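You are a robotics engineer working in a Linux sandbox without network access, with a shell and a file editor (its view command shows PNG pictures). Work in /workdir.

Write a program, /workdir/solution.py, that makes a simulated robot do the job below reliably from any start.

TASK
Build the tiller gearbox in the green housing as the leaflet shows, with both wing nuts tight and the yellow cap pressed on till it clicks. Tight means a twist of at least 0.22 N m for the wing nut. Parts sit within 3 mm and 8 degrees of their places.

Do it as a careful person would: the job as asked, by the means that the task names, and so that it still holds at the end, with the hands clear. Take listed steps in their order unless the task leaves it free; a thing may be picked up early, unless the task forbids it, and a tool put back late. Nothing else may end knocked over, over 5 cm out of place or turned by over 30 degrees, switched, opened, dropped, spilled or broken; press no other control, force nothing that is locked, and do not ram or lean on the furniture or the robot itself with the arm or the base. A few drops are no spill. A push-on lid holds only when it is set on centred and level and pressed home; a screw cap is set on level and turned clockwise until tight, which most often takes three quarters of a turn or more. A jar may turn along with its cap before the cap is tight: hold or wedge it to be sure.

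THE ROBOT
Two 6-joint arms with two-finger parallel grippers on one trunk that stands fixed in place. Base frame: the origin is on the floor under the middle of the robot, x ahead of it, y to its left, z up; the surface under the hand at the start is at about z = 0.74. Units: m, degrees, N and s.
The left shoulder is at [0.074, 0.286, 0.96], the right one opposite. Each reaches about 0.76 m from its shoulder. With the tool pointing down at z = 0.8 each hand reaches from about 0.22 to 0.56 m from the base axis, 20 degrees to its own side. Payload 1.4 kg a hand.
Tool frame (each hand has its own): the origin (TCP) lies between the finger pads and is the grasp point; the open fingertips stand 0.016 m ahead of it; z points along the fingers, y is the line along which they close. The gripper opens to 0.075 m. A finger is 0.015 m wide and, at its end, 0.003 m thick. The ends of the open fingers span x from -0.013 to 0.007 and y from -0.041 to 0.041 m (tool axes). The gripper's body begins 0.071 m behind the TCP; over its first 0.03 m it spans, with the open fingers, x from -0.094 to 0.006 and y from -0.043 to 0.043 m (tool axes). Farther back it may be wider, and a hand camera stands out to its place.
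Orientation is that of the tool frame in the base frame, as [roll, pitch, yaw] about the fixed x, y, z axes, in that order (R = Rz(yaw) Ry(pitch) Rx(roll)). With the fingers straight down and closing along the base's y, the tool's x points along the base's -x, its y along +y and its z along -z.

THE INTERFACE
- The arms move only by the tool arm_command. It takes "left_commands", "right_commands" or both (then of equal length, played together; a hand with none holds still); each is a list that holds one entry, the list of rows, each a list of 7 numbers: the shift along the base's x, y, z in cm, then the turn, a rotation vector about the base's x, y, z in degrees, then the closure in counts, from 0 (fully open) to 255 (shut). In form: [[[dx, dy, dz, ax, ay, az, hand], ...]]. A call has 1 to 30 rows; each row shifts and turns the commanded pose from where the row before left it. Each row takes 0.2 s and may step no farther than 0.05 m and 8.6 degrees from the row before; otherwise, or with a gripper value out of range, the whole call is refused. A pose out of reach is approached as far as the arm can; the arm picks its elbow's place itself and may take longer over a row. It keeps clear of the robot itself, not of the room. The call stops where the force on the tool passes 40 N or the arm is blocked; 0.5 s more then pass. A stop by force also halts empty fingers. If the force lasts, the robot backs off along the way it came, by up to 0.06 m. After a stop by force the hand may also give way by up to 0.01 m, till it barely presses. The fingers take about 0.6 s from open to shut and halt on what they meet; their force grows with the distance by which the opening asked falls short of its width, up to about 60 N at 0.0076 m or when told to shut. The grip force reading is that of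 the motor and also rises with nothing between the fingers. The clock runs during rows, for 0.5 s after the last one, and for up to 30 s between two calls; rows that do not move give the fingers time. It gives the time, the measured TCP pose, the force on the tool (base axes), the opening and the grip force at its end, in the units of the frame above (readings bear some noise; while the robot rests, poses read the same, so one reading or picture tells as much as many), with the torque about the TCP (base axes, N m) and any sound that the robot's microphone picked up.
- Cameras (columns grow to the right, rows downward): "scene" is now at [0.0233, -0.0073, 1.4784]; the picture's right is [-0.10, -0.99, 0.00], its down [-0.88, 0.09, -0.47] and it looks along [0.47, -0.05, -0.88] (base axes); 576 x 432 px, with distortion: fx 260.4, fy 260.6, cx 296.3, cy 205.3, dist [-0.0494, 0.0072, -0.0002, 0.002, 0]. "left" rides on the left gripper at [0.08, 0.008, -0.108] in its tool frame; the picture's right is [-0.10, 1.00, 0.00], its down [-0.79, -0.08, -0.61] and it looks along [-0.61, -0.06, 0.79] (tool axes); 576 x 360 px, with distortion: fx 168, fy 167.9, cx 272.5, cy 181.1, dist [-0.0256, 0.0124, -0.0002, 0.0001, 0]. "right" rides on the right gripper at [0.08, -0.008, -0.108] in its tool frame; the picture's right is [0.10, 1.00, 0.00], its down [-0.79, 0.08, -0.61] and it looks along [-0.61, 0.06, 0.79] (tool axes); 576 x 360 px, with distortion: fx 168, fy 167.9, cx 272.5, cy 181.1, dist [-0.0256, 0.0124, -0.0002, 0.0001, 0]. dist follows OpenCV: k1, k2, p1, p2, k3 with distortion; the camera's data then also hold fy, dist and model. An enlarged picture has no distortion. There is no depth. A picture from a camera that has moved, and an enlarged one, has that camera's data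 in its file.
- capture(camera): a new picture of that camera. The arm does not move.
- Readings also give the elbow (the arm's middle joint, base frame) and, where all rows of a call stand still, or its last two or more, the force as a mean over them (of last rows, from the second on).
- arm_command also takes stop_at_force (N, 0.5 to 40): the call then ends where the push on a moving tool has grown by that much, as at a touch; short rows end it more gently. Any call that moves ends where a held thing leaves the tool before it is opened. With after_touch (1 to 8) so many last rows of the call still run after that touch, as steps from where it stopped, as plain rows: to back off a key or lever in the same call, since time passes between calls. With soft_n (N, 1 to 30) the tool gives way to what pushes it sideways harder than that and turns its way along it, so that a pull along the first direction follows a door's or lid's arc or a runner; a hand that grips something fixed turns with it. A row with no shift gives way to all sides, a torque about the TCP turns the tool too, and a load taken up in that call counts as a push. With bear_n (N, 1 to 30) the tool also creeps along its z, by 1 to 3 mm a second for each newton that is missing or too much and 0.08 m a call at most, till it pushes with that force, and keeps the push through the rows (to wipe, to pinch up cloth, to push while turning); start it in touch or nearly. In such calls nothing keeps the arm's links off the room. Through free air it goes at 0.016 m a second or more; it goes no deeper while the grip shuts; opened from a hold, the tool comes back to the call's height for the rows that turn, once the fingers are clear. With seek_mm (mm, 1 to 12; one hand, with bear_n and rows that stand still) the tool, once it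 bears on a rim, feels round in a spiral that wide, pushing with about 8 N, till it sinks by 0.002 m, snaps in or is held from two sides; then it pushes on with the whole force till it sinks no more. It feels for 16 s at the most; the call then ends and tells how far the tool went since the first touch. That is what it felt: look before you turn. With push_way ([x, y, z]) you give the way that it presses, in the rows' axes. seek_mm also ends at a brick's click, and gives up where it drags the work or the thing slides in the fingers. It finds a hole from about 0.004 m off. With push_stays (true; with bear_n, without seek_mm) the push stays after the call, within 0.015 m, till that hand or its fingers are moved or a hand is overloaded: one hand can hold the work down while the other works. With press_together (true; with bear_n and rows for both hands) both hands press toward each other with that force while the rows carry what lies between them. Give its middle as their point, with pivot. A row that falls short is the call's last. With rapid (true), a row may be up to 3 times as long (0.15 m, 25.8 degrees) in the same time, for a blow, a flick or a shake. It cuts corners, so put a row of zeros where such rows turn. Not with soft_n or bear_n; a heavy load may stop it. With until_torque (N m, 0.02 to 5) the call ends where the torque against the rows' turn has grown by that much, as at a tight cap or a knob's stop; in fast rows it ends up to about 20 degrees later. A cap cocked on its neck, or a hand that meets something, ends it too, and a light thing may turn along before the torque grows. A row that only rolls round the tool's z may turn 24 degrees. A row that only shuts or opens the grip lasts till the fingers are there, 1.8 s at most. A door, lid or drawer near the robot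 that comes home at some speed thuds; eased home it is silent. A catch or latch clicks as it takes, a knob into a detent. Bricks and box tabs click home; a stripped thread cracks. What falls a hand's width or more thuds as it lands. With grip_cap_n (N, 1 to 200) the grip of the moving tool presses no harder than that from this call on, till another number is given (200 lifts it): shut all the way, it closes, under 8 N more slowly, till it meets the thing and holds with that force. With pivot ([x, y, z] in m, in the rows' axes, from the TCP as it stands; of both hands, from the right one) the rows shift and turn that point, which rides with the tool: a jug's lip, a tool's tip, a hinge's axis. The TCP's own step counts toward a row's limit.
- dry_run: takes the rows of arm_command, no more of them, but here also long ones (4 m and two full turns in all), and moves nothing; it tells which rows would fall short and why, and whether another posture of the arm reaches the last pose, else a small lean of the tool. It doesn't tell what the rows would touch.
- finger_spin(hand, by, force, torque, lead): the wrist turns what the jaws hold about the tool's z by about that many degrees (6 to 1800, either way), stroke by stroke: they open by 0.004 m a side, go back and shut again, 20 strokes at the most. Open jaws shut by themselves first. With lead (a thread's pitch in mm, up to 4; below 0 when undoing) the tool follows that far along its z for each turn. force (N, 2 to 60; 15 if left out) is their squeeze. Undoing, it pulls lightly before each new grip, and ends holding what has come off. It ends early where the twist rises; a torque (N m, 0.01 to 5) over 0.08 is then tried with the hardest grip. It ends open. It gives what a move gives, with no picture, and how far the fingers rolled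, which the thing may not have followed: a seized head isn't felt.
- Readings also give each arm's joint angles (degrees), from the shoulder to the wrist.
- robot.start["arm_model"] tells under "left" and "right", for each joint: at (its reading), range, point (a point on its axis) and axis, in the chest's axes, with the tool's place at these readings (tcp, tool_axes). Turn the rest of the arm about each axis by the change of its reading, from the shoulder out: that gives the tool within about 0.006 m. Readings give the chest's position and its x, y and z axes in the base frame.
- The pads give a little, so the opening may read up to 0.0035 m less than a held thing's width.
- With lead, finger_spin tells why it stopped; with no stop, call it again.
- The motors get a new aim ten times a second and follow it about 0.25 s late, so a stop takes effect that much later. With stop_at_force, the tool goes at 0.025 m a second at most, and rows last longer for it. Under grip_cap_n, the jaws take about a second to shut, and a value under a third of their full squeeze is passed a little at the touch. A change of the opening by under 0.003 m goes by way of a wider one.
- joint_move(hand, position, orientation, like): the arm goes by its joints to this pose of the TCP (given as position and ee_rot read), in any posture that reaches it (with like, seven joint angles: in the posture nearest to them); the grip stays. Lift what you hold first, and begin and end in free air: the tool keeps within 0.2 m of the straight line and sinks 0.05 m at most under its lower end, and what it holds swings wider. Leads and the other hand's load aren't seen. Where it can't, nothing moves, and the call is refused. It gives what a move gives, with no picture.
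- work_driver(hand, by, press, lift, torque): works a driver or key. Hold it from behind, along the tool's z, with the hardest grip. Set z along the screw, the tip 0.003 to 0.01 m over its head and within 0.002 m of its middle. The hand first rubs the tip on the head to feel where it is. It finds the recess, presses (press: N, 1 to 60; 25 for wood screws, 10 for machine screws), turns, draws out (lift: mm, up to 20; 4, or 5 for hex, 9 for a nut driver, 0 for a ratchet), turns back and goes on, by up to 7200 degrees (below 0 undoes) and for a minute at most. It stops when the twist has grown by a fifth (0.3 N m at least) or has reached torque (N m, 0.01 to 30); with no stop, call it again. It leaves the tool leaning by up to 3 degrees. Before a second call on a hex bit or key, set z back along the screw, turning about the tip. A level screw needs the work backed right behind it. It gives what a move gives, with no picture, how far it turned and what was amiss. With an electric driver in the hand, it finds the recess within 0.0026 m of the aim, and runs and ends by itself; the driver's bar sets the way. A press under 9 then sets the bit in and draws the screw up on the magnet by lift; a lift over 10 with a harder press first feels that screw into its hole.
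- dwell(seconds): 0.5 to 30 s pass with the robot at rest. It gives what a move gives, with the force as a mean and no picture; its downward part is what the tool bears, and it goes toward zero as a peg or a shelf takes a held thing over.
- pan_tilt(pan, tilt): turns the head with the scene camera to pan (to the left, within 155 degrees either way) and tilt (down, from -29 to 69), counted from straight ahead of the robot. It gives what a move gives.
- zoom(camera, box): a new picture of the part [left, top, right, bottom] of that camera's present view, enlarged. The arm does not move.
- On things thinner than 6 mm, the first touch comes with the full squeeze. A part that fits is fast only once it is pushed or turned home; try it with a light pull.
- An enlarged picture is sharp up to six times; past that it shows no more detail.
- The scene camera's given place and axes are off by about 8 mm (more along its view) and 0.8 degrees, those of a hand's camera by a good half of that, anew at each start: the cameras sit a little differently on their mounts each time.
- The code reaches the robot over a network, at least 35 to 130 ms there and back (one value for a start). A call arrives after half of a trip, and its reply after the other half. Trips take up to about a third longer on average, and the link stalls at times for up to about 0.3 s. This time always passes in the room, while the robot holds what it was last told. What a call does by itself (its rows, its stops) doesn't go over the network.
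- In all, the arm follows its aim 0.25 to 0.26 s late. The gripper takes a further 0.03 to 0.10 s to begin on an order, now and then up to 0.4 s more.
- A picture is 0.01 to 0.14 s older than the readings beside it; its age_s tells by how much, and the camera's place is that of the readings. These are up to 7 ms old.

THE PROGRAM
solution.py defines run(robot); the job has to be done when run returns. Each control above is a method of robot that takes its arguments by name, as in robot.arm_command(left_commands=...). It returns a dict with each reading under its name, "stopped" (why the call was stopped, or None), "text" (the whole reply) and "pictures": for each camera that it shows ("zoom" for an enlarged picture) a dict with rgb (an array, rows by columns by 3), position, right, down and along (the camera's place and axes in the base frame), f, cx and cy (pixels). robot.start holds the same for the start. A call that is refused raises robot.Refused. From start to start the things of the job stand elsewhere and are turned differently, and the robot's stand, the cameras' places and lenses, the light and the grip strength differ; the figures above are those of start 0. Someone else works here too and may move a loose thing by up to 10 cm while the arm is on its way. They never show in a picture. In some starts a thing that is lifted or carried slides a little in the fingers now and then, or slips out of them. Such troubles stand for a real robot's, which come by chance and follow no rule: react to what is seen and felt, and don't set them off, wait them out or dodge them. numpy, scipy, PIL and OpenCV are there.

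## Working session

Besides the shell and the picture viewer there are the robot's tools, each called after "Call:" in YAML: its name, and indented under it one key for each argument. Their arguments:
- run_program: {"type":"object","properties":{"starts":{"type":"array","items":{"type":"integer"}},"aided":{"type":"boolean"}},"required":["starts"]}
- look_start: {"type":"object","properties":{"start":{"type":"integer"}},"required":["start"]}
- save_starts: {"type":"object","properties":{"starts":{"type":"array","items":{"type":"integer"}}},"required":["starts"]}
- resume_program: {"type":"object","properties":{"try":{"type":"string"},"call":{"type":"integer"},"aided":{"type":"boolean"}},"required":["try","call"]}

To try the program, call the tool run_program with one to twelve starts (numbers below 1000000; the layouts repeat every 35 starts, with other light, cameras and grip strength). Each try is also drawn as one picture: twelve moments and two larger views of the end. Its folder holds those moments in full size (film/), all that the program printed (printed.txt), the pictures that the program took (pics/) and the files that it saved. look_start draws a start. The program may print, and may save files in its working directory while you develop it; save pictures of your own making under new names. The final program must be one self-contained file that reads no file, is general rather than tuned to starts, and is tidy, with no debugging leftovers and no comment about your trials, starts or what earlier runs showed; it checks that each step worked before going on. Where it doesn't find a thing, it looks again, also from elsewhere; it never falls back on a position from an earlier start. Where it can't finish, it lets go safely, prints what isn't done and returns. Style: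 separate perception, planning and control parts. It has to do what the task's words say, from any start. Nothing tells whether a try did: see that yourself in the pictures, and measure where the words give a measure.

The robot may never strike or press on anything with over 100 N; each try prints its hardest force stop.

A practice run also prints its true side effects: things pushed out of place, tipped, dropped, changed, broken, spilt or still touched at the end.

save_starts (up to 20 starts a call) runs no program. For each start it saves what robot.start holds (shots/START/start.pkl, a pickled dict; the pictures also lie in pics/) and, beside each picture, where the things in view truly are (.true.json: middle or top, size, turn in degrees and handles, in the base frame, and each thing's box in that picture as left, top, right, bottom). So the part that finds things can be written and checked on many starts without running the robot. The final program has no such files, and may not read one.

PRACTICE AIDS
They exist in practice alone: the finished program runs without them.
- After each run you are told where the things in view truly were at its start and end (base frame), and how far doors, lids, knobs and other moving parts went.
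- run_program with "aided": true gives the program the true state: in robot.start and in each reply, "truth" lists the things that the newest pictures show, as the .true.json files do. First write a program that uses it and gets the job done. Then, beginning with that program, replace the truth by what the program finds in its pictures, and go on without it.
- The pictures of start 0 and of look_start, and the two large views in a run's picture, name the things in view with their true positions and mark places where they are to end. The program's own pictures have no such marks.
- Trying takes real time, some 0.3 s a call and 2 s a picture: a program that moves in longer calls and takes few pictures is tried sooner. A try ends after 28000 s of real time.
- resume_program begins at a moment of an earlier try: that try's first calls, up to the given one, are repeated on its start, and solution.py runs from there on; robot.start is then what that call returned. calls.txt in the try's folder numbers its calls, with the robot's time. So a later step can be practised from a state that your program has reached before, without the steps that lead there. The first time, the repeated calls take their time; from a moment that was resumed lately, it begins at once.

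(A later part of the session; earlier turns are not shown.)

```bash
cd /workdir && cat src/a_geometry.py src/b_solids.py src/c_parts.py
```

```text
"""Assemble the tiller gearbox with a two-armed robot.

The program has five parts: geometry, the shapes of the things, perception, planning and control.
Lengths are in metres and poses are 4 x 4 matrices, unless a name says otherwise.
"""
import functools
import itertools

import cv2
import numpy as np
from scipy import ndimage
from scipy.spatial import ConvexHull
from scipy.spatial.transform import Rotation


class Trouble(Exception):
    """A step did not go as planned; the message says how."""


class Lost(Trouble):
    """A part is not where it was thought to be."""


# ======================================================================================
# Geometry
# ======================================================================================

MM = 0.001
TABLE_Z = 0.74
UP = np.array([0.0, 0.0, 1.0])


def unit(v):
    return np.asarray(v, float) / max(np.linalg.norm(v), 1e-12)


def pose(position=(0, 0, 0), rotation=None):
    T = np.eye(4)
    T[:3, 3] = position
    if rotation is not None:
        T[:3, :3] = rotation
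    return T


def rot(vector):
    """Rotation matrix of a rotation vector in radians."""
    return cv2.Rodrigues(np.asarray(vector, float))[0]


def turn(axis, degrees):
    return rot(unit(axis) * np.radians(degrees))


def rotvec(R):
    return Rotation.from_matrix(R).as_rotvec()


def inv(T):
    return pose(-T[:3, :3].T @ T[:3, 3], T[:3, :3].T)


def apply(T, points):
    return np.asarray(points, float) @ T[:3, :3].T + T[:3, 3]


def shifted(T, shift):
    return pose(T[:3, 3] + shift, T[:3, :3])


def turned_about(T, point, R):
    """The pose T after the rotation R about a point."""
    return pose(point + R @ (T[:3, 3] - point), R @ T[:3, :3])


def swing(a, b):
    """The smallest rotation that takes direction a to direction b."""
    a, b = unit(a), unit(b)
    axis = np.cross(a, b)
    if np.linalg.norm(axis) < 1e-9:
        axis = np.cross(a, [1.0, 0, 0] if abs(a[0]) < 0.9 else [0, 1.0, 0])
    return rot(unit(axis) * np.arccos(np.clip(a @ b, -1, 1)))


def angle_between(a, b):
    return np.degrees(np.arccos(np.clip(unit(a) @ unit(b), -1, 1)))


def heading(v):
    return np.degrees(np.arctan2(v[1], v[0]))


def wrap(degrees, period=360.0):
    return (degrees + period / 2) % period - period / 2


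def difference(A, B):
    """The shift and the rotation vector that take pose B to pose A."""
    return np.r_[A[:3, 3] - B[:3, 3], rotvec(A[:3, :3] @ B[:3, :3].T)]


def stepped(T, step):
    return pose(T[:3, 3] + step[:3], rot(step[3:]) @ T[:3, :3])


def gap(A, B):
    """Distance and angle (degrees) between two poses."""
    step = difference(A, B)
    return np.linalg.norm(step[:3]), np.degrees(np.linalg.norm(step[3:]))


def blend(A, B, share):
    return stepped(A, share * difference(B, A))


def spun(degrees):
    return pose(rotation=turn(UP, degrees))


def spin_between(T, reference):
    """The turn about its own z that brings a pose nearest to another."""
    R = T[:3, :3].T @ reference[:3, :3]
    return np.degrees(np.arctan2(R[1, 0] - R[0, 1], R[0, 0] + R[1, 1]))


def backed(tools, distance):
    """Tool poses drawn back along the fingers."""
    return tools @ pose((0, 0, -distance))


def raised(poses, height):
    return pose(UP * height) @ poses


def spread(poses, points):
    """The same points at each of several poses."""
    return points @ np.swapaxes(poses[..., :3, :3], -1, -2) + poses[..., None, :3, 3]


def tool_rotation(yaw, pitch=0.0, side=0.0):
    """Fingers down with the camera behind the heading yaw; pitch swings the fingertips away from the camera."""
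    return turn(UP, yaw) @ turn([0, 1, 0], -pitch) @ turn([1, 0, 0], side) @ np.diag([-1.0, 1.0, -1.0])


# ======================================================================================
# Shapes of the things
# ======================================================================================

class Solid:
    """An upright prism: all points from `bore` to `r` away from a centred rectangle. Given in mm.

    `edges` names the edges that show in pictures: t and b the outer rims at top and bottom, i and j the
    inner ones, s the outline of the side; T and B are rims that show only as part of the outline.
    """

    def __init__(self, r, z0, z1, at=(0, 0), half=(0, 0), bore=0.0, edges="tbis"):
        self.r, self.z0, self.z1, self.bore = r * MM, z0 * MM, z1 * MM, bore * MM
        self.at, self.half = np.array(at) * MM, np.array(half) * MM
        self.edges = edges if bore else edges.replace("i", "")

    def radial(self, xy):
        x, y = np.abs(xy[..., 0] - self.at[0]) - self.half[0], np.abs(xy[..., 1] - self.at[1]) - self.half[1]
        return np.hypot(np.maximum(x, 0), np.maximum(y, 0)) + np.minimum(np.maximum(x, y), 0)

    def distance(self, points):
        """Distance of points from the solid; not above zero inside."""
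        radial = self.radial(points[..., :2])
        across = np.maximum(radial - self.r, self.bore - radial) if self.bore else radial - self.r
        along = np.maximum(points[..., 2] - self.z1, self.z0 - points[..., 2])
        return np.where((across > 0) & (along > 0), np.hypot(across, along), np.maximum(across, along))

    def hides(self, points, eye, skin=0.15 * MM):
        """Whether the solid lies between the eye and each point."""
        ray = eye - points
        rise = np.where(np.abs(ray[:, 2]) < 1e-9, 1e-9, ray[:, 2])
        a, b = (self.z0 + skin - points[:, 2]) / rise, (self.z1 - skin - points[:, 2]) / rise
        first, last = np.maximum(np.minimum(a, b), 0), np.minimum(np.maximum(a, b), 1)
        flat = ray[:, :2]
        nearest = ((self.at - points[:, :2]) * flat).sum(1) / np.maximum((flat * flat).sum(1), 1e-12)
        steps = np.linspace(0, 1, 8 if self.half.any() else 2)
        t = np.c_[first[:, None] + (last - first)[:, None] * steps, np.clip(nearest, first, last)]
        radial = self.radial(points[:, None, :2] + t[..., None] * flat[:, None])
        through = radial.min(1) < self.r - skin
        if self.bore:
            through &= radial.max(1) > self.bore + skin
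        return (first < last) & through

    def rim(self, radius, z, step):
        """Points and tangents all round at one radius and height."""
        hx, hy = self.half
        n_arc = 0 if radius < 0.6 * MM else max(3, int(radius * np.pi / 2 / step))
        n_x, n_y = int(2 * hx / step), int(2 * hy / step)
        points, tangents = [], []
        for k, (sx, sy) in enumerate(((1, 1), (-1, 1), (-1, -1), (1, -1))):
            a = (k + (np.arange(n_arc) + 0.5) / max(n_arc, 1)) * np.pi / 2
            points.append(np.c_[sx * hx + radius * np.cos(a), sy * hy + radius * np.sin(a)])
            tangents.append(np.c_[-np.sin(a), np.cos(a)])
            n = n_x if k % 2 == 0 else n_y
            s = (np.arange(n) + 0.5) / max(n, 1) * 2 - 1
            if k % 2 == 0:
                points.append(np.c_[s * hx, np.full(n, sy * (hy + radius))])
            else:
                points.append(np.c_[np.full(n, sx * (hx + radius)), s * hy])
            tangents.append(np.tile([-sy, 0] if k % 2 == 0 else [0, sx], (n, 1)))
        points, tangents = np.vstack(points) + self.at, np.vstack(tangents)
        return np.c_[points, np.full(len(points), z)], np.c_[tangents, np.zeros(len(points))]

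    def outline(self, eye, step):
        """Points on the two lines where the side of a round solid turns away from the eye."""
        to_eye = eye[:2] - self.at
        distance = np.linalg.norm(to_eye)
        if distance < 1.2 * self.r or self.half.any():
            return np.zeros((0, 3))
        a = np.arctan2(to_eye[1], to_eye[0]) + np.array([1, -1]) * np.arccos(self.r / distance)
        n = max(1, int((self.z1 - self.z0) / step))
        z = self.z0 + (np.arange(n) + 0.5) / n * (self.z1 - self.z0)
        xy = self.at + self.r * np.c_[np.cos(a), np.sin(a)]
        return np.c_[np.repeat(xy, n, 0), np.tile(z, 2)]


def plate_edges(outline, frame, thickness, across=()):
    """Edges of a flat plate in mm, each as start, end and the normals of the two faces that meet there.

    The outline runs anticlockwise in the frame's xy plane; `across` lists corners whose cross edge shows.
    """
    corners = np.c_[outline, np.zeros(len(outline))]
    sides = np.diff(corners, axis=0)
    normals = np.cross(sides, UP) / np.linalg.norm(sides, axis=1, keepdims=True)
    edges = []
    for a, b, normal in zip(corners, corners[1:], normals):
        edges += [(a, b, normal, -UP), (a + UP * thickness, b + UP * thickness, normal, UP)]
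    edges += [(corners[k], corners[k] + UP * thickness, normals[k - 1], normals[k]) for k in across]
    return [(apply(frame, a), apply(frame, b), frame[:3, :3] @ m, frame[:3, :3] @ n) for a, b, m, n in edges]


class Shape:
    """A rigid thing made of solids, with the edges that a camera sees of it."""

    def __init__(self, solids, step=1.5, lines=()):
        self.solids, self.step, self.yellow = solids, step * MM, False
        rows = [np.zeros((0, 13))]
        for s in solids:
            for key in s.edges.replace("s", ""):
                at_top = key in "tTi"
                p, t = s.rim(s.bore if key in "ij" else s.r, s.z1 if at_top else s.z0, self.step)
                face = np.tile(UP if at_top else -UP, (len(p), 1))
                free = np.ones(len(p), bool)
                for other in solids:
                    if other is not s:
                        free &= other.distance(p - face * 0.3 * MM) > -0.1 * MM
                side = np.cross(t, UP) * (-1 if key in "ij" else 1)
                rows.append(np.c_[p, t, side, face, np.full(len(p), key.isupper())][free])
        for a, b, first, second in lines:
            n = max(1, int(np.linalg.norm(b - a) / step))
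            p = (a + (np.arange(n)[:, None] + 0.5) / n * (b - a)) * MM
            rows.append(np.c_[p, np.tile(np.r_[unit(b - a), first, second, 0], (n, 1))])
        rows = np.vstack(rows)
        self.points, self.tangents, self.faces = rows[:, :3], rows[:, 3:6], rows[:, 6:12].reshape(-1, 2, 3)
        self.outline_only = rows[:, 12] > 0
        self.bottom, self.top = min(s.z0 for s in solids), max(s.z1 for s in solids)
        self.middle = np.array([0, 0, (self.bottom + self.top) / 2])
        self.extent = np.max([np.abs(s.at) + s.half + s.r for s in solids], axis=0)
        self.radius = max(np.linalg.norm(np.abs(s.at) + s.half) + s.r for s in solids)
        self.reach = np.hypot(self.radius, (self.top - self.bottom) / 2)
        self.balls = np.array([(*s.at, (s.z0 + s.z1) / 2, np.hypot(np.linalg.norm(s.half) + s.r, (s.z1 - s.z0) / 2))
                               for s in solids])

    def distance(self, points, enough=1.0):
        """Distance of points from the shape, up to `enough`."""
        least, (x, y, z) = np.full(points.shape[:-1], enough), np.ascontiguousarray(np.moveaxis(points, -1, 0))
        for s in self.solids:
            (x0, y0), (x1, y1) = s.at - s.half - s.r - enough, s.at + s.half + s.r + enough
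            near = (z < s.z1 + enough) & (z > s.z0 - enough) & (x > x0) & (x < x1) & (y > y0) & (y < y1)
            least[near] = np.minimum(least[near], s.distance(points[near]))
        return least

    def hides(self, points, eye, skin=0.15 * MM):
        hidden = np.zeros(len(points), bool)
        if len(points):
            middle = points.mean(0)
            spread, sight = np.linalg.norm(points - middle, axis=1).max(), eye - middle
            offsets = self.balls[:, :3] - middle
            aside = np.linalg.norm(offsets - np.clip(offsets @ sight / (sight @ sight), 0, 1)[:, None] * sight, axis=1)
            for k in np.flatnonzero(aside < spread + self.balls[:, 3]):
                hidden[~hidden] = self.solids[k].hides(points[~hidden], eye, skin)
        return hidden

    def edges(self, eye):
        """Points and tangents of the edges seen from an eye, all in the shape's own frame."""
        facing = (np.einsum("nij,nj->ni", self.faces, eye - self.points) > 0).sum(1)
        shown = (facing == 1) | ((facing == 2) & ~self.outline_only)
        sides = np.vstack([np.zeros((0, 3))] + [s.outline(eye, self.step) for s in self.solids if "s" in s.edges])
        points = np.vstack([self.points[shown], sides])
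        tangents = np.vstack([self.tangents[shown], np.tile(UP, (len(sides), 1))])
        seen = ~self.hides(points, eye)
        return points[seen], tangents[seen]

    def skin(self, step=4 * MM):
        """Points spread over the outer surface."""
        return np.vstack([s.rim(s.r, z, step)[0] for s in self.solids
                          for z in np.linspace(s.z0, s.z1, 2 + int((s.z1 - s.z0) / step))])

    def surface(self):
        """Points in the midst of the faces and the sides, and their normals."""
        step, rows = 2.5 * self.step, []
        for s in self.solids:
            for z in midpoints(s.z0, s.z1, 1.5 * step):
                p, t = s.rim(s.r, z, step)
                rows.append(np.c_[p, np.cross(t, UP)])
            for radius in midpoints(s.bore, s.r, step):
                for z, normal in ((s.z0, -UP), (s.z1, UP)):
                    p = s.rim(radius, z, 1.5 * step)[0]
                    rows.append(np.c_[p, np.tile(normal, (len(p), 1))])
        points, normals = np.hsplit(np.vstack(rows), 2)
        free = self.distance(points + 0.3 * MM * normals) > 0
        return points[free], normals[free]

    def patches(self, T, eye):
        """The visible points of the posed shape that show its own colour; steel does so where it mirrors the ceiling."""
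        points, normals = self.surface
        eye, up = apply(inv(T), eye), T[2, :3]
        sight = unit(eye - self.middle)
        facing = normals @ sight
        points = points[(facing > 0.3) & (self.yellow | (2 * facing * (normals @ up) - sight @ up > 0.35))]
        return apply(T, points[~self.hides(points, eye)])


def midpoints(first, last, step):
    return np.linspace(first, last, 2 * max(1, round((last - first) / step)) + 1)[1::2]


class Group:
    """Posed shapes that stay together. Only those in `drawn` give edges; all of them hide what is behind them."""

    def __init__(self, drawn, others=()):
        self.drawn, self.members = drawn, [*drawn, *others]
        self.middle, self.reach = drawn[0][0].middle, drawn[0][0].reach

    def edges(self, eye):
        found = []
        for shape, T in self.drawn:
            points, tangents = shape.edges(apply(inv(T), eye))
            points, tangents = apply(T, points), tangents @ T[:3, :3].T
            for other, place in self.members:
                if place is not T:
                    seen = ~other.hides(apply(inv(place), points), apply(inv(place), eye))
                    points, tangents = points[seen], tangents[seen]
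            found.append((points, tangents))
        return tuple(map(np.vstack, zip(*found)))


# The housing's frame lies on the table under its middle, with x from the input shaft to the output shaft.
PLATE_Z, BOSS_Z, RIM_Z, STUD_Z = 7.9, 27.9, 44.2, 77.9
SHAFT_X = (-50.05, -8.05, 37.95)
STUD_X, DOWEL_Y = 96.0, 55.0
RIM_HALF, RIM_R, RIM_BORE = (47.8, 9.8), 39.1, 30.2
GASKET_THICKNESS = 1.5
BOARD_Z = 9.0


def lugs(z0, z1, stud_bore, dowel_bore, edges):
    solids = []
    for s in (1, -1):
        solids += [Solid(9.8, z0, z1, (s * STUD_X, 0), bore=stud_bore, edges=edges),
                   Solid(9.8, z0, z1, (0, s * DOWEL_Y), bore=dowel_bore, edges=edges),
                   Solid(0.2, z0, z1, (s * 88, 0), (3, 9.6), edges=""),
                   Solid(0.2, z0, z1, (0, s * 47.5), (9.6, 1.8), edges="")]
    return solids


def housing_shape():
    solids = [Solid(RIM_R, 34.4, RIM_Z, half=RIM_HALF, bore=RIM_BORE, edges="tbij"),
              Solid(RIM_R - 3, PLATE_Z, 34.4, half=RIM_HALF, bore=RIM_BORE, edges=""),
              Solid(0.5, 0, PLATE_Z, half=(121.2, 69.0), edges="t")]
    solids += [Solid(13.45, 13, BOSS_Z, (x, 0), bore=9.45, edges="ti") for x in SHAFT_X]
    for s in (1, -1):
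        solids += [Solid(3.95, RIM_Z, STUD_Z - 1.5, (s * STUD_X, 0), edges="s"),
                   Solid(2.9, RIM_Z, STUD_Z, (s * STUD_X, 0), edges="t"),
                   Solid(8.9, PLATE_Z, 34.4, (s * STUD_X, 0), edges=""),
                   Solid(8.9, PLATE_Z, 34.4, (0, s * DOWEL_Y), edges="")]
        solids += [Solid(5.4, PLATE_Z, 12, (s * 111, y), edges="t") for y in (59, -59)]
    return Shape(solids + lugs(34.4, RIM_Z, 0, 5.25, "tbi"), 2.5)


def gasket_shape():
    band = Solid(RIM_R, 0, GASKET_THICKNESS, half=RIM_HALF, bore=RIM_BORE, edges="ti")
    return Shape([band] + lugs(0, GASKET_THICKNESS, 4.5, 5.4, "ti"), 2.0)


def cover_shape():
    solids = [Solid(RIM_R, 0, 5.4, half=RIM_HALF, edges="tb"),
              Solid(34.4, 5.4, 23.1, half=(47.4, 9.35), edges="t"),
              Solid(13.8, 23.1, 43, (SHAFT_X[1], 0), bore=6.55)]
    solids += [Solid(11.4, 23.1, 28.2, (x, 0), bore=6.45, edges="tbi") for x in SHAFT_X[::2]]
    for s in (1, -1):
        solids += [Solid(9.35, 0, 23.2, (s * STUD_X, 0), bore=4.5),
                   Solid(9.8, 0, 5.4, (0, s * DOWEL_Y), bore=5.4, edges="tbi")]
    return Shape(solids, 2.0)


def teeth(count, z0, z1):
    """The edges of a gear's teeth; the first tooth points along x."""
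    root, tip = count - 2.8, count + 1.6
    outline = [(turn(UP, 360 * k / count) @ [x, y, 0])[:2] for k in range(count)
               for x, y in ((root, -1.8), (tip, -0.45), (tip, 0.45), (root, 1.8))]
    return plate_edges(outline + outline[:1], pose((0, 0, z0)), z1 - z0, range(1, 4 * count, 4))


def gear_shape(height, wheels, hub=(), toothed=0):
    """A shaft with wheels given as teeth, bottom and top. The teeth of one wheel are drawn, or all wheels plain."""
    solids = [Solid(5.95, 3.5, height - 3.5, edges="sT"), Solid(3.9, 0, height, edges="tb"),
              Solid(5.95, wheels[-1][2], wheels[-1][2] + 1, edges="b")]
    solids += [Solid(count + 0.6, z0, z1, edges="tbs" if toothed is None else "") for count, z0, z1 in wheels]
    return Shape(solids + list(hub), 1.5, () if toothed is None else teeth(*wheels[toothed]))


def nut_shape():
    wing = [(8, 3.2), (12.1, 4.3), (18.6, 12.7), (17.5, 19), (12, 19), (6.8, 10.9)]
    lines = []
    for angle in (0, 180):
        lines += plate_edges(wing, pose(rotation=turn(UP, angle)) @ pose((0, 1.75, 0), turn([1, 0, 0], 90)), 3.5, (3, 4))
    wings = [Solid(0.1, z0, z1, (s * x, 0), (half, 1.6), edges="") for s in (1, -1)
             for x, half, z0, z1 in ((10, 2.5, 5, 13), (14.8, 2.6, 11.5, 18.9))]
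    return Shape([Solid(8, 0, 10.9, bore=4.3)] + wings, 0.8, lines)


def screwed_plate(x, y):
    screws = [Solid(3.7, BOARD_Z, BOARD_Z + 1, (a * (x - 7), b * (y - 7)), edges="t") for a in (1, -1) for b in (1, -1)]
    return [Solid(0.5, 0, BOARD_Z, half=(x - 0.5, y - 0.5), edges="t")] + screws


def board_shape():
    sleeves = [Solid(13, BOARD_Z, 29, (x, 90.5), bore=6.7) for x in (-95, -15, 85)]
    sleeves += [Solid(12, BOARD_Z, 17, (x, -4.8), bore=5.7) for x in (10, 70)]
    return Shape(screwed_plate(124.7, 134.8) + sleeves, 2.5)


def rack_shape():
    rails = [Solid(0.2, BOARD_Z, 17, (x, 0), (4.3, 59.5), edges="t") for x in (-45, 45)]
    return Shape(screwed_plate(75, 64.8) + rails, 2.5)


HOUSING, BOARD, RACK = housing_shape(), board_shape(), rack_shape()
LEAFLET = Shape([Solid(0.5, -4, 0, half=(209.5, 148), edges="t")], 5)
ROBOT = Shape([Solid(1, 105, 130, half=(155, 445))] + [Solid(60, 130, 270, (60, y)) for y in (300, -300)], 50)
# The room that the arms leave between a gripper and the robot's plate; the walls and the stock along them.
ROBOT_MARGIN = Shape([Solid(17, 89, 146, half=(155, 445))], 50)
SIDE_WALL, BACK_WALL, STOCK = (Shape([Solid(1, 0, height, half=half)], 200)
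                               for height, half in ((900, (100, 600)), (900, (700, 100)), (130, (700, 100))))


class Kind:
    """A kind of part. Its frame has z along its axis and its origin at the end that is down in the gearbox.

    period: the turn about the axis after which it looks the same, 0 if it is round. tilts: how its axis
    can lean when it rests other than upright. plain: a shape without teeth, to search coarse pictures with.
    sure: the score from which a find is taken for real.
    """

    def __init__(self, name, count, shape, period=0, tilts=(), plain=None, sure=0.6, yellow=False):
        self.name, self.count, self.shape, shape.yellow = name, count, shape, yellow
        self.period, self.tilts, self.plain, self.sure = period, tilts, plain or shape, sure
        self.skin = shape.skin(3 * MM)

    def alike(self, T, reference):
        """Of all poses in which the part looks as it does at T, the one nearest to a reference."""
        spin = spin_between(T, reference)
        return T @ spun(round(spin / self.period) * self.period if self.period else spin)


def gear_kind(name, tilts, *measures):
    return Kind(name, 1, gear_shape(*measures), 360 / measures[1][0][0], tilts, gear_shape(*measures, toothed=None), 0.5)


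DOUBLE_WHEELS = [(30, 20, 30), (14, 30, 44)]
BUSH = Kind("bush", 3, Shape([Solid(12.48, 21, 21.5, bore=7.5, edges="ti"), Solid(12.9, 20.3, 21, bore=7, edges="t"),
                              Solid(12.88, 13.9, 20.3, bore=6.32, edges="bis"), Solid(8.9, 1.2, 13.9, bore=6.32, edges="bs"),
                              Solid(8.0, 0.1, 1.2, bore=6.4, edges="j")], 1.0), tilts=(180, 76, 25), yellow=True)
PINION = gear_kind("input pinion", (66, 99, 80), 81, [(12, 20, 30.2)])
DOUBLE = gear_kind("double gear", (53, 36, 127, 20, 70), 65, DOUBLE_WHEELS)
OUTPUT = gear_kind("output gear", (60, 45, 122, 25, 75), 89, [(32, 34, 44)], [Solid(10, 20, 34, edges="bs")])
DOUBLE_TOP = gear_shape(65, DOUBLE_WHEELS, toothed=1)
DOWEL = Kind("dowel", 2, Shape([Solid(4.97, 2, 22, edges="sTB"), Solid(3.58, 0.1, 23.9, edges="tb")], 0.7), tilts=(90, 60))
GASKET = Kind("gasket", 1, gasket_shape(), 180)
COVER = Kind("cover", 1, cover_shape(), 360)
NUT = Kind("wing nut", 2, nut_shape(), 180, tilts=(180, 110, 30), sure=0.48)
CAP = Kind("cap", 1, Shape([Solid(16.9, 0.3, 10.5, edges="tbs"), Solid(16.2, 10.5, 11.2, edges="t")], 1.0), tilts=(22, 180), yellow=True)
SMALL_KINDS = (CAP, BUSH, OUTPUT, DOUBLE, PINION, NUT, DOWEL)
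```

```bash
cd /workdir && cat src/c_robot.py src/c_seats.py src/d_vision.py
```

```text
# The gripper in the tool's frame, in mm. Sections are given as z, the least x, and the finger's thickness.
TIP_Z, FRONT_X, FULL_OPENING = 16.0, 6.5, 75.2
FINGER = np.array([(TIP_Z, -5.0, 3.0), (-9, -28.5, 7.3), (-38, -58, 20.0), (-50, -94, 24.0), (-62, -94, 24.0)])
FINGER_OUTLINE = np.array([[(6.3, 3.62, 11.5), (6.3, 6.98, -8)], [(6.3, 8.24, -13), (6.3, 13.17, -25)],
                           [(3, 0.1, 16), (-4, 0.1, 16)], [(-8, 0.1, 12.58), (-18, 0.1, 1.58)],
                           [(6.45, 0.6, 15.5), (6.72, 2.6, 15.5)]])
HAND_BOXES = (((-94, -43, -95), (6.5, 43, -62)), ((-75, -31, -200), (-13, 31, -95)),
              ((68, -24, -137), (106, 24, -99)), ((-13, -14, -128), (68, 14, -116)))


class Gripper:
    """The fingers at one opening, with the hand behind them."""

    middle, reach = np.zeros(3), 0.13

    def __init__(self, opening):
        self.inner = opening / MM / 2
        self.corners = [np.vstack([self.section(z, side) for z in ends]) * MM
                        for side in (1, -1) for ends in zip(FINGER[:, 0], FINGER[1:, 0])]
        self.corners.append(np.array(list(itertools.product(*zip(*HAND_BOXES[0])))) * MM)
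        self.pieces = [ConvexHull(corners).equations for corners in self.corners]

    def section(self, z, side):
        """The four corners of a finger at one depth: front inner, front outer, back outer, back inner."""
        back, thickness = (np.interp(-z, -FINGER[:, 0], FINGER[:, k]) for k in (1, 2))
        inner, outer = side * self.inner, side * (self.inner + thickness)
        return np.array([(FRONT_X, inner, z), (FRONT_X, outer, z), (back, outer, z), (back, inner, z)])

    def hides(self, points, eye, skin=-0.5 * MM):
        hidden = np.zeros(len(points), bool)
        for planes in self.pieces:
            start, slope = points @ planes[:, :3].T + planes[:, 3] + skin, (eye - points) @ planes[:, :3].T
            t = -start / np.where(np.abs(slope) < 1e-12, 1e-12, slope)
            hidden |= np.where(slope < 0, t, 0).max(1).clip(0) < np.where(slope >= 0, t, 1).min(1)
        return hidden

    def edges(self, eye):
        """The outline of the open fingers' ends as the hand camera sees it."""
        lines = [(line + [0, self.inner, 0]) * [1, side, 1] for side in (1, -1) for line in FINGER_OUTLINE]
        points = [np.linspace(a, b, 2 + int(np.linalg.norm(b - a) / 0.5)) for a, b in lines]
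        return np.vstack(points) * MM, np.vstack([np.tile(unit(p[-1] - p[0]), (len(p), 1)) for p in points])

    def probes(self):
        """Points all over the surface, and the room that each one needs for the gaps between them."""
        rings = []
        for side in (1, -1):
            for z in (TIP_Z, 13, 10, 6, 2, -3, -8, -14, -21, -29, -38, -50, -62):
                rings.append(ring(self.section(z, side), 3.5 + (TIP_Z - z) * 0.12))
        for low, high in HAND_BOXES:
            for z in np.linspace(low[2], high[2], 2 + (high[2] - low[2]) // 30):
                rings.append(ring([(low[0], low[1], z), (high[0], low[1], z), (high[0], high[1], z), (low[0], high[1], z)], 16))
        points = np.vstack(rings)
        return points * MM, np.clip((TIP_Z - points[:, 2]) * 0.07, 0, 7) * MM


def ring(corners, step):
    corners = np.asarray(corners, float)
    return np.vstack([np.linspace(a, b, 1 + int(np.linalg.norm(b - a) / step), endpoint=False)
                      for a, b in zip(corners, np.roll(corners, -1, 0))])


class Hold:
    """A place where the fingers can take a part, in mm. They close square to the z of `axes` in the part's frame.

    at: the point between the pads. span: how far the touched line runs from there along that z, to both sides.
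    pad: how far toward the camera, and how far behind the fingertips, that point lies.
    spins: the headings that the hand may have about that z; any, if empty. spare: the least gap to each open finger.
    """

    def __init__(self, at, width, span, pad, spins=(), cost=0.0, pitches=(-180, 180), axes=np.eye(3), spare=3.5):
        self.at, self.width, self.spins, self.cost = np.array(at) * MM, width * MM, tuple(spins), cost
        self.opening = (width + 2 * spare) * MM
        self.pad, self.pitches, self.axes = np.array([pad[0], 0, TIP_Z - pad[1]]) * MM, pitches, axes
        self.line = self.at + np.outer(np.linspace(-span, span, 7) * MM, axes[:, 2])

    def grips(self, spins, pitches):
        """The tool's pose in the part's frame for each spin and pitch."""
        about = np.array([pose(self.at, self.axes @ turn(UP, spin)) for spin in spins])
        return about[:, None] @ np.array([pose(rotation=tool_rotation(0, pitch)) for pitch in pitches]) @ pose(-self.pad)


def tip_holds(z, width, span, cost=0.0, **limits):
    """Holds near the ends of the fingers: in the middle, deeper, and toward either corner for a pitched hand."""
    pads = (((0, 3.5), 0), ((-1, 6), 0.2), ((3, 3.5), 0.3), ((-3, 3.5), 0.3), ((-3.5, 2.5), 0.4), ((-3, 8), 0.4))
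    return [Hold((0, 0, z), width, span, pad, cost=cost + extra, **limits) for pad, extra in pads]


ALONG_WINGS = np.array([0, 180, 15, 195, -15, 165])
ASKEW_TO_WINGS = np.array([30, 210, -30, 150, 48, 228, -48, 132])
HOLDS = {
    BUSH: tip_holds(18, 25.6, 3) + tip_holds(6, 17.7, 4.5, 1.0),
    PINION: [Hold((0, 0, 66), 11.9, 11, (-3, 10))],
    DOUBLE: [Hold((0, 0, 55), 11.9, 6.5, (-2, 7))] + tip_holds(55, 11.9, 6.5, 0.6)[2:4],
    OUTPUT: [Hold((0, 0, 73), 11.9, 11, (-3, 10))],
    DOWEL: tip_holds(18, 10, 4) + tip_holds(12, 23.8, 2.5, 1.0, spins=(0, 180), axes=turn([1, 0, 0], 90))[:1],
    GASKET: [Hold((x, y, 0.7), 8.9, 0.7, (-0.5, 3.5), (0, 180)) for x in (-28, -21, 21, 28) for y in (44.45, -44.45)],
    COVER: [Hold((SHAFT_X[1], 0, 35), 27.6, 7, (-2, 7))],
    NUT: [*tip_holds(6.5, 16, 4, spins=ALONG_WINGS)[:4],
          *(Hold((0, 0, 12.7), 37.2, 1, pad, ALONG_WINGS + 90, 1.5, (-25, 50)) for pad in ((-2.5, 8), (0, 5.5))),
          *tip_holds(6.5, 16, 4, 4.0, spins=ASKEW_TO_WINGS, spare=8.5)[:4]],
    CAP: tip_holds(6.5, 34, 4),
}


class Seat:
    """Where a part belongs, in the housing's frame in mm.

    entry: the height of the part's origin at which it first meets the gearbox. drop: how far above its seat it
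    may be let go. spins: the turns about its axis that it may have there; any, if None.
    """

    def __init__(self, name, kind, at, entry, drop, spins=None):
        self.name, self.kind, self.spins = name, kind, spins
        self.T, self.travel, self.drop = pose(np.array(at) * MM), (entry - at[2]) * MM, drop * MM


# For a gear: the gear that drives it, and the teeth of the two wheels that meet.
MESHES = {DOUBLE: (PINION, 12, 30), OUTPUT: (DOUBLE, 14, 32)}
COVER_Z = RIM_Z + GASKET_THICKNESS - 0.3
SEATS = [Seat(name + " bush", BUSH, (x, 0, 15.3), 28.5, 4) for name, x in zip(("input", "middle", "output"), SHAFT_X)]
SEATS += [Seat(kind.name, kind, (x, 0, 17.3), 37, 2.5) for kind, x in zip((PINION, DOUBLE, OUTPUT), SHAFT_X)]
SEATS += [Seat(name + " dowel", DOWEL, (0, y, 34.5), RIM_Z, 3.5) for name, y in (("far", DOWEL_Y), ("near", -DOWEL_Y))]
SEATS += [Seat("gasket", GASKET, (0, 0, RIM_Z), STUD_Z, 6, (0, 180)), Seat("cover", COVER, (0, 0, COVER_Z), 88, 2.5, (0,))]
SEATS += [Seat(name + " wing nut", NUT, (x, 0, COVER_Z + 23), STUD_Z, 0) for name, x in (("left", -STUD_X), ("right", STUD_X))]
SEATS += [Seat("cap", CAP, (SHAFT_X[1], 0, COVER_Z + 34), COVER_Z + 43, 4.5)]


# ======================================================================================
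# Perception: fitting shapes to pictures
# ======================================================================================

class View:
    """An undistorted picture, the pose of its camera and its edges.

    mask: where edges count. wood: the table's tint in this camera; if it is given, fits also go by colour.
    """

    BINS = 8

    def __init__(self, picture, camera_pose=None, mask=None, wood=None):
        self.picture, self.rgb = picture, np.ascontiguousarray(picture["rgb"], np.uint8)
        self.f, self.centre = picture["f"], np.array([picture["cx"], picture["cy"]])
        self.size = np.array(self.rgb.shape[1::-1])
        self.pose = stated_pose(picture) if camera_pose is None else camera_pose
        self.mask, self.wood = np.ones(self.rgb.shape[:2], np.float32) if mask is None else mask, wood
        self.smooth = cv2.GaussianBlur(self.rgb.astype(np.float32), (0, 0), 0.9)
        tone = np.sqrt(self.smooth * (110 / max(np.median(self.smooth), 50)) + 12) * 22
        self.gx = cv2.Sobel(tone, cv2.CV_32F, 1, 0, scale=1 / 8) * self.mask[..., None]
        self.gy = cv2.Sobel(tone, cv2.CV_32F, 0, 1, scale=1 / 8) * self.mask[..., None]
        self.blockers = []
        self._maps = {}

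    def reduced(self, factor):
        """The same view with fewer pixels."""
        if factor < 1.3:
            return self
        if ("reduced", factor) not in self._maps:
            rgb, mask = (cv2.resize(a, None, fx=1 / factor, fy=1 / factor, interpolation=cv2.INTER_AREA) for a in (self.rgb, self.mask))
            cx, cy = (self.centre + 0.5) / factor - 0.5
            self._maps["reduced", factor] = View(dict(rgb=rgb, f=self.f / factor, cx=cx, cy=cy), self.pose, mask ** 2, self.wood)
        small = self._maps["reduced", factor]
        small.pose, small.blockers = self.pose, self.blockers
        return small

    def for_parts(self, things=()):
        """The same view for a search by edges and colour, without the edges of some known things."""
        mask = np.ones(self.rgb.shape[:2], np.uint8)
        for thing in things:
            _, pixels, normals = self.edges_of(thing.shape, thing.T, thing.T)
            along = normals[:, ::-1] * [1, -1] * 0.6 * thing.shape.step * self.scale_at(thing.middle)
            cv2.polylines(mask, np.round(np.stack([pixels - along, pixels + along], 1)).astype(np.int32), False, 0, 4)
        view = View(self.picture, self.pose, cv2.GaussianBlur(mask.astype(np.float32), (0, 0), 1), self.picture["wood"])
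        view.blockers = self.blockers
        return view

    @property
    def eye(self):
        return self.pose[:3, 3]

    def project(self, points):
        p = apply(inv(self.pose), points)
        return p[..., :2] / np.maximum(p[..., 2:], 1e-3) * self.f + self.centre

    def rays(self, pixels):
        d = (np.asarray(pixels, float) - self.centre) / self.f
        return np.concatenate([d, np.ones(d.shape[:-1] + (1,))], -1) @ self.pose[:3, :3].T

    def on_level(self, pixels, z):
        rays = self.rays(pixels)
        return self.eye + rays * ((z - self.eye[2]) / rays[..., 2:])

    def inside(self, pixels, margin=3):
        return np.all((pixels > margin) & (pixels < self.size - 1 - margin), axis=-1)

    def scale_at(self, point):
        """Pixels per metre."""
        return self.f / max(apply(inv(self.pose), point)[2], 0.02)

    def sees(self, points, but=None):
        """Which points lie in the picture and behind none of the known things."""
        seen = self.inside(self.project(points)) & (apply(inv(self.pose), points)[:, 2] > 0.02)
        if not seen.any():
            return seen
        middle = points.mean(0)
        spread, sight = np.linalg.norm(points - middle, axis=1).max(), self.eye - middle
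        for shape, T in self.blockers:
            offset = apply(T, shape.middle) - middle
            aside = np.linalg.norm(offset - sight * np.clip(offset @ sight / (sight @ sight), 0, 1))
            if T is not but and aside < spread + shape.reach and seen.any():
                back = inv(T)
                seen[seen] = ~shape.hides(apply(back, points[seen]), apply(back, self.eye))
        return seen

    def edges_of(self, shape, T, but=None, hidden=True):
        """Edge points of a posed shape, their pixels and normals; with hidden, less those behind other things."""
        points, tangents = shape.edges(apply(inv(T), self.eye))
        points, tangents = apply(T, points), tangents @ T[:3, :3].T
        seen = self.sees(points, but) if hidden else np.ones(len(points), bool)
        points, tangents = points[seen], tangents[seen]
        pixels = self.project(points)
        along = self.project(points + tangents * 0.1 * MM) - pixels
        along /= np.maximum(np.linalg.norm(along, axis=1, keepdims=True), 1e-9)
        return points, pixels, np.c_[-along[:, 1], along[:, 0]]

    def paint(self, yellow):
        """How clearly each pixel has the colour of brass and the cap, or else that of steel, from 0 to 1."""
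        if ("paint", yellow) not in self._maps:
            red, green = np.moveaxis(tint(self.smooth) - self.wood, -1, 0)
            share = (green - 0.07) / 0.1 if yellow else np.minimum((-red - 0.08) / 0.12, (0.42 + red - green) / 0.08)
            self._maps["paint", yellow] = share.clip(0, 1).astype(np.float32)
        return self._maps["paint", yellow]

    def painted(self, shape, T):
        """A factor for a fit's score that is less than 1 where the colours are not those of the shape."""
        points = [] if self.wood is None else shape.patches(T, self.eye)
        pixels = self.project(points[self.sees(points)]).astype(np.float32) if len(points) else []
        if len(pixels) < 3:
            return 1.0
        return min(1.0, 0.5 + 0.65 * cv2.remap(self.paint(shape.yellow), pixels[:, None], None, cv2.INTER_LINEAR).mean())

    def edge_candidates(self, pixels, normals, span, keep=4):
        """Offsets along each normal at which an edge runs the right way, and how clear each one is."""
        offsets = np.arange(-span - 1, span + 2)
        tangents = np.c_[normals[:, 1], -normals[:, 0]]
        line = pixels[:, None] + offsets[None, :, None] * normals[:, None]
        gx = gy = 0
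        for side in (-1.5, 0, 1.5):
            where = (line + side * tangents[:, None]).astype(np.float32)
            gx = gx + cv2.remap(self.gx, where, None, cv2.INTER_LINEAR) / 3
            gy = gy + cv2.remap(self.gy, where, None, cv2.INTER_LINEAR) / 3
        nx, ny = normals[:, 0, None, None], normals[:, 1, None, None]
        across = np.linalg.norm(gx * nx + gy * ny, axis=2)
        along = np.linalg.norm(gx * ny - gy * nx, axis=2)
        before, here, after = across[:, :-2], across[:, 1:-1], across[:, 2:]
        peak = (here >= before) & (here > after)
        strength = np.where(peak, np.maximum(here - 1.5 * along[:, 1:-1], 0), 0)
        place = offsets[1:-1] + np.clip(0.5 * (after - before) / np.maximum(2 * here - before - after, 1e-6), -1, 1)
        best = np.argsort(-strength, axis=1)[:, :keep]
        return np.take_along_axis(place, best, 1), clearness(np.take_along_axis(strength, best, 1))

    def edge_map(self):
        """How clear an edge is at each pixel, and the direction across it."""
        if "edges" not in self._maps:
            xx, xy, yy = (self.gx ** 2).sum(2), (self.gx * self.gy).sum(2), (self.gy ** 2).sum(2)
            strength = np.sqrt(np.hypot(xx - yy, 2 * xy))
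            ridge = np.maximum(strength - 0.75 * cv2.GaussianBlur(strength, (0, 0), 2.5), 0)
            self._maps["edges"] = clearness(2.5 * ridge), 0.5 * np.arctan2(2 * xy, xx - yy)
        return self._maps["edges"]

    def direction_maps(self, shrink):
        """For each edge direction, how clearly such an edge passes near each pixel of the shrunk picture."""
        if shrink not in self._maps:
            clear, direction = self.edge_map()
            maps = []
            for k in range(self.BINS):
                agree = np.clip(2 * np.cos(2 * (direction - k * np.pi / self.BINS)) - 0.85, 0, 1)
                spread = cv2.dilate((clear * agree).astype(np.float32), np.ones((2 * (shrink // 2) + 1,) * 2))
                maps.append(cv2.GaussianBlur(spread, (0, 0), 0.55 * shrink)[::shrink, ::shrink])
            maps = np.array(maps)
            self._maps[shrink] = maps - np.array([cv2.blur(m, (11, 11)) for m in maps]) * 0.7
        return self._maps[shrink]

    def shift_scores(self, shape, T, pixels, normals, span, shrink):
        """How well a shape's edge points and colour match at each shift of up to span pixels, in steps of shrink."""
        maps, n = self.direction_maps(shrink), int(np.ceil(span / shrink))
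        bins = np.round(np.arctan2(normals[:, 1], normals[:, 0]) / np.pi * self.BINS).astype(int) % self.BINS
        scores = mean_round(maps, pixels / shrink, bins, n)
        if self.wood is not None:
            patches = self.project(shape.patches(T, self.eye))
            patches = patches[::1 + len(patches) // 80]
            scores += 0.25 * mean_round(self.paint(shape.yellow)[None, ::shrink, ::shrink], patches / shrink, np.zeros(len(patches), int), n)
        return scores


def mean_round(maps, pixels, layers, n):
    """The mean of the squares that reach n pixels round each pixel, taken from its layer of the maps."""
    height, width = maps.shape[1:]
    total = np.zeros((2 * n + 1, 2 * n + 1), np.float32)
    for (u, v), k in zip(np.round(pixels).astype(int).tolist(), layers.tolist()):
        u0, u1, v0, v1 = max(u - n, 0), min(u + n + 1, width), max(v - n, 0), min(v + n + 1, height)
        if u0 < u1 and v0 < v1:
            total[v0 - v + n:v1 - v + n, u0 - u + n:u1 - u + n] += maps[k, v0:v1, u0:u1]
    return total / max(len(pixels), 8)


def tint(rgb):
    """The logarithms of red and of green over blue."""
    return np.log((rgb[..., :2] + 4.0) / (rgb[..., 2:] + 4.0))


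def wood_tint(picture):
    """The tint of the table in a wide picture that shows it."""
    view = View(picture)
    pixels = view.project([(x, y, TABLE_Z) for x in np.arange(0.2, 0.66, 0.01) for y in np.arange(-0.55, 0.5, 0.01)])
    u, v = pixels[view.inside(pixels)].astype(int).T
    tints = tint(view.smooth[v, u])
    return np.median(tints[tints[:, 0] > np.percentile(tints[:, 0], 85) - 0.15], axis=0)


def stated_pose(picture):
    u, _, vt = np.linalg.svd(np.c_[picture["right"], picture["down"], picture["along"]])
    return pose(picture["position"], u @ vt)


def clearness(strength):
    """Edge strength squashed to 0..1, with grain and wood pattern near 0."""
    excess = np.maximum(strength - 1.2, 0)
    return excess / (excess + 2.5)


class Fit:
    """A pose found in pictures, the share of the expected edges that were there, and its covariance."""

    def __init__(self, T, score=0.0, count=0, doubt=np.eye(6)):
        self.T, self.score, self.count, self.doubt = T, score, count, doubt


def freedom(shift_mm, turn_degrees):
    """Expected error of a guessed pose: three shifts and three turns about the frame's axes."""
    return np.r_[np.broadcast_to(shift_mm, 3) * MM, np.radians(np.broadcast_to(turn_degrees, 3))]


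def refine(views, shape, T, sigma, spans=(6, 3, 2), guess=None, but=None):
    """Move a posed shape until its edges lie on edges of the pictures; sigma ties it to the guess."""
    guess = T if guess is None else guess
    tie = np.diag(1 / sigma ** 2)
    score, count, information = 0.0, 0, tie
    for span in spans:
        middle = apply(T, shape.middle)
        rows, places, clears = [], [], []
        for view in views:
            points, pixels, normals = view.edges_of(shape, T, but)
            if len(points):
                place, clear = view.edge_candidates(pixels, normals, span)
                p = apply(inv(view.pose), points)
                slope = np.c_[normals, -(normals * p[:, :2]).sum(1) / p[:, 2]] * view.f / p[:, 2:]
                slope = slope @ view.pose[:3, :3].T
                rows.append(np.c_[slope, np.cross(points - middle, slope)])
                places.append(place)
                clears.append(clear)
        if sum(map(len, rows)) < 10:
            return Fit(T)
        J, place, clear = np.vstack(rows), np.vstack(places), np.vstack(clears)
        off = np.r_[middle - apply(guess, shape.middle), rotvec(T[:3, :3] @ guess[:3, :3].T)]
        step, index = np.zeros(6), np.arange(len(J))
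        for width in np.geomspace(span * 0.7, max(span * 0.3, 0.8), 6):
            miss = place - (J @ step)[:, None]
            weights = clear / (1 + (miss / width) ** 2) ** 2
            best = weights.argmax(1)
            weight = weights[index, best] * 0.5 / width ** 2
            information = J.T @ (J * weight[:, None]) + tie
            step = np.linalg.solve(information, J.T @ (weight * place[index, best]) - tie @ off)
        miss = place - (J @ step)[:, None]
        score, count = float(np.mean(np.max(clear * np.exp(-(miss / 1.3) ** 2), axis=1))), len(J)
        T = shifted(turned_about(T, middle, rot(step[3:])), step[:3])
    return Fit(T, score * views[0].painted(shape, T), count, 16 * np.linalg.inv(information))


def shift_guesses(view, shape, T, within, keep=3, normal=None, most=250):
    """The best placements of a shape shifted by up to `within` in a plane, square to the view if none is given."""
    points, pixels, normals = view.edges_of(shape, T, hidden=False)
    if len(points) < 10:
        return []
    middle = points.mean(0)
    scale = view.scale_at(middle)
    shrink = int(np.clip(round(scale * 0.7 * MM), 1, 4))
    thin = max(1, len(points) // most)
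    scores = view.shift_scores(shape, T, pixels[::thin], normals[::thin], within * scale, shrink)
    peaks = np.argwhere(scores == ndimage.maximum_filter(scores, 5))
    peaks = peaks[np.argsort(-scores[tuple(peaks.T)])[:keep]]
    normal = unit(middle - view.eye) if normal is None else normal
    guesses = []
    for v, u in peaks:
        ray = view.rays(view.project(middle) + (np.array([u, v]) - len(scores) // 2) * shrink)
        target = view.eye + ray * ((middle - view.eye) @ normal) / (ray @ normal)
        guesses.append((float(scores[v, u]), shifted(T, target - middle)))
    return guesses


def locate(view, shape, guesses, within, sigma, keep=3, normal=None, but=None):
    """Search a picture for a shape round some guessed poses and return the best fit."""
    found = [g for T in guesses for g in shift_guesses(view, shape, T, within, keep, normal)]
    fits = [refine([view], shape, T, sigma, but=but) for _, T in sorted(found, key=lambda g: -g[0])[:keep]]
    return max(fits, key=lambda fit: fit.score * min(fit.count, 40), default=Fit(guesses[0]))
```

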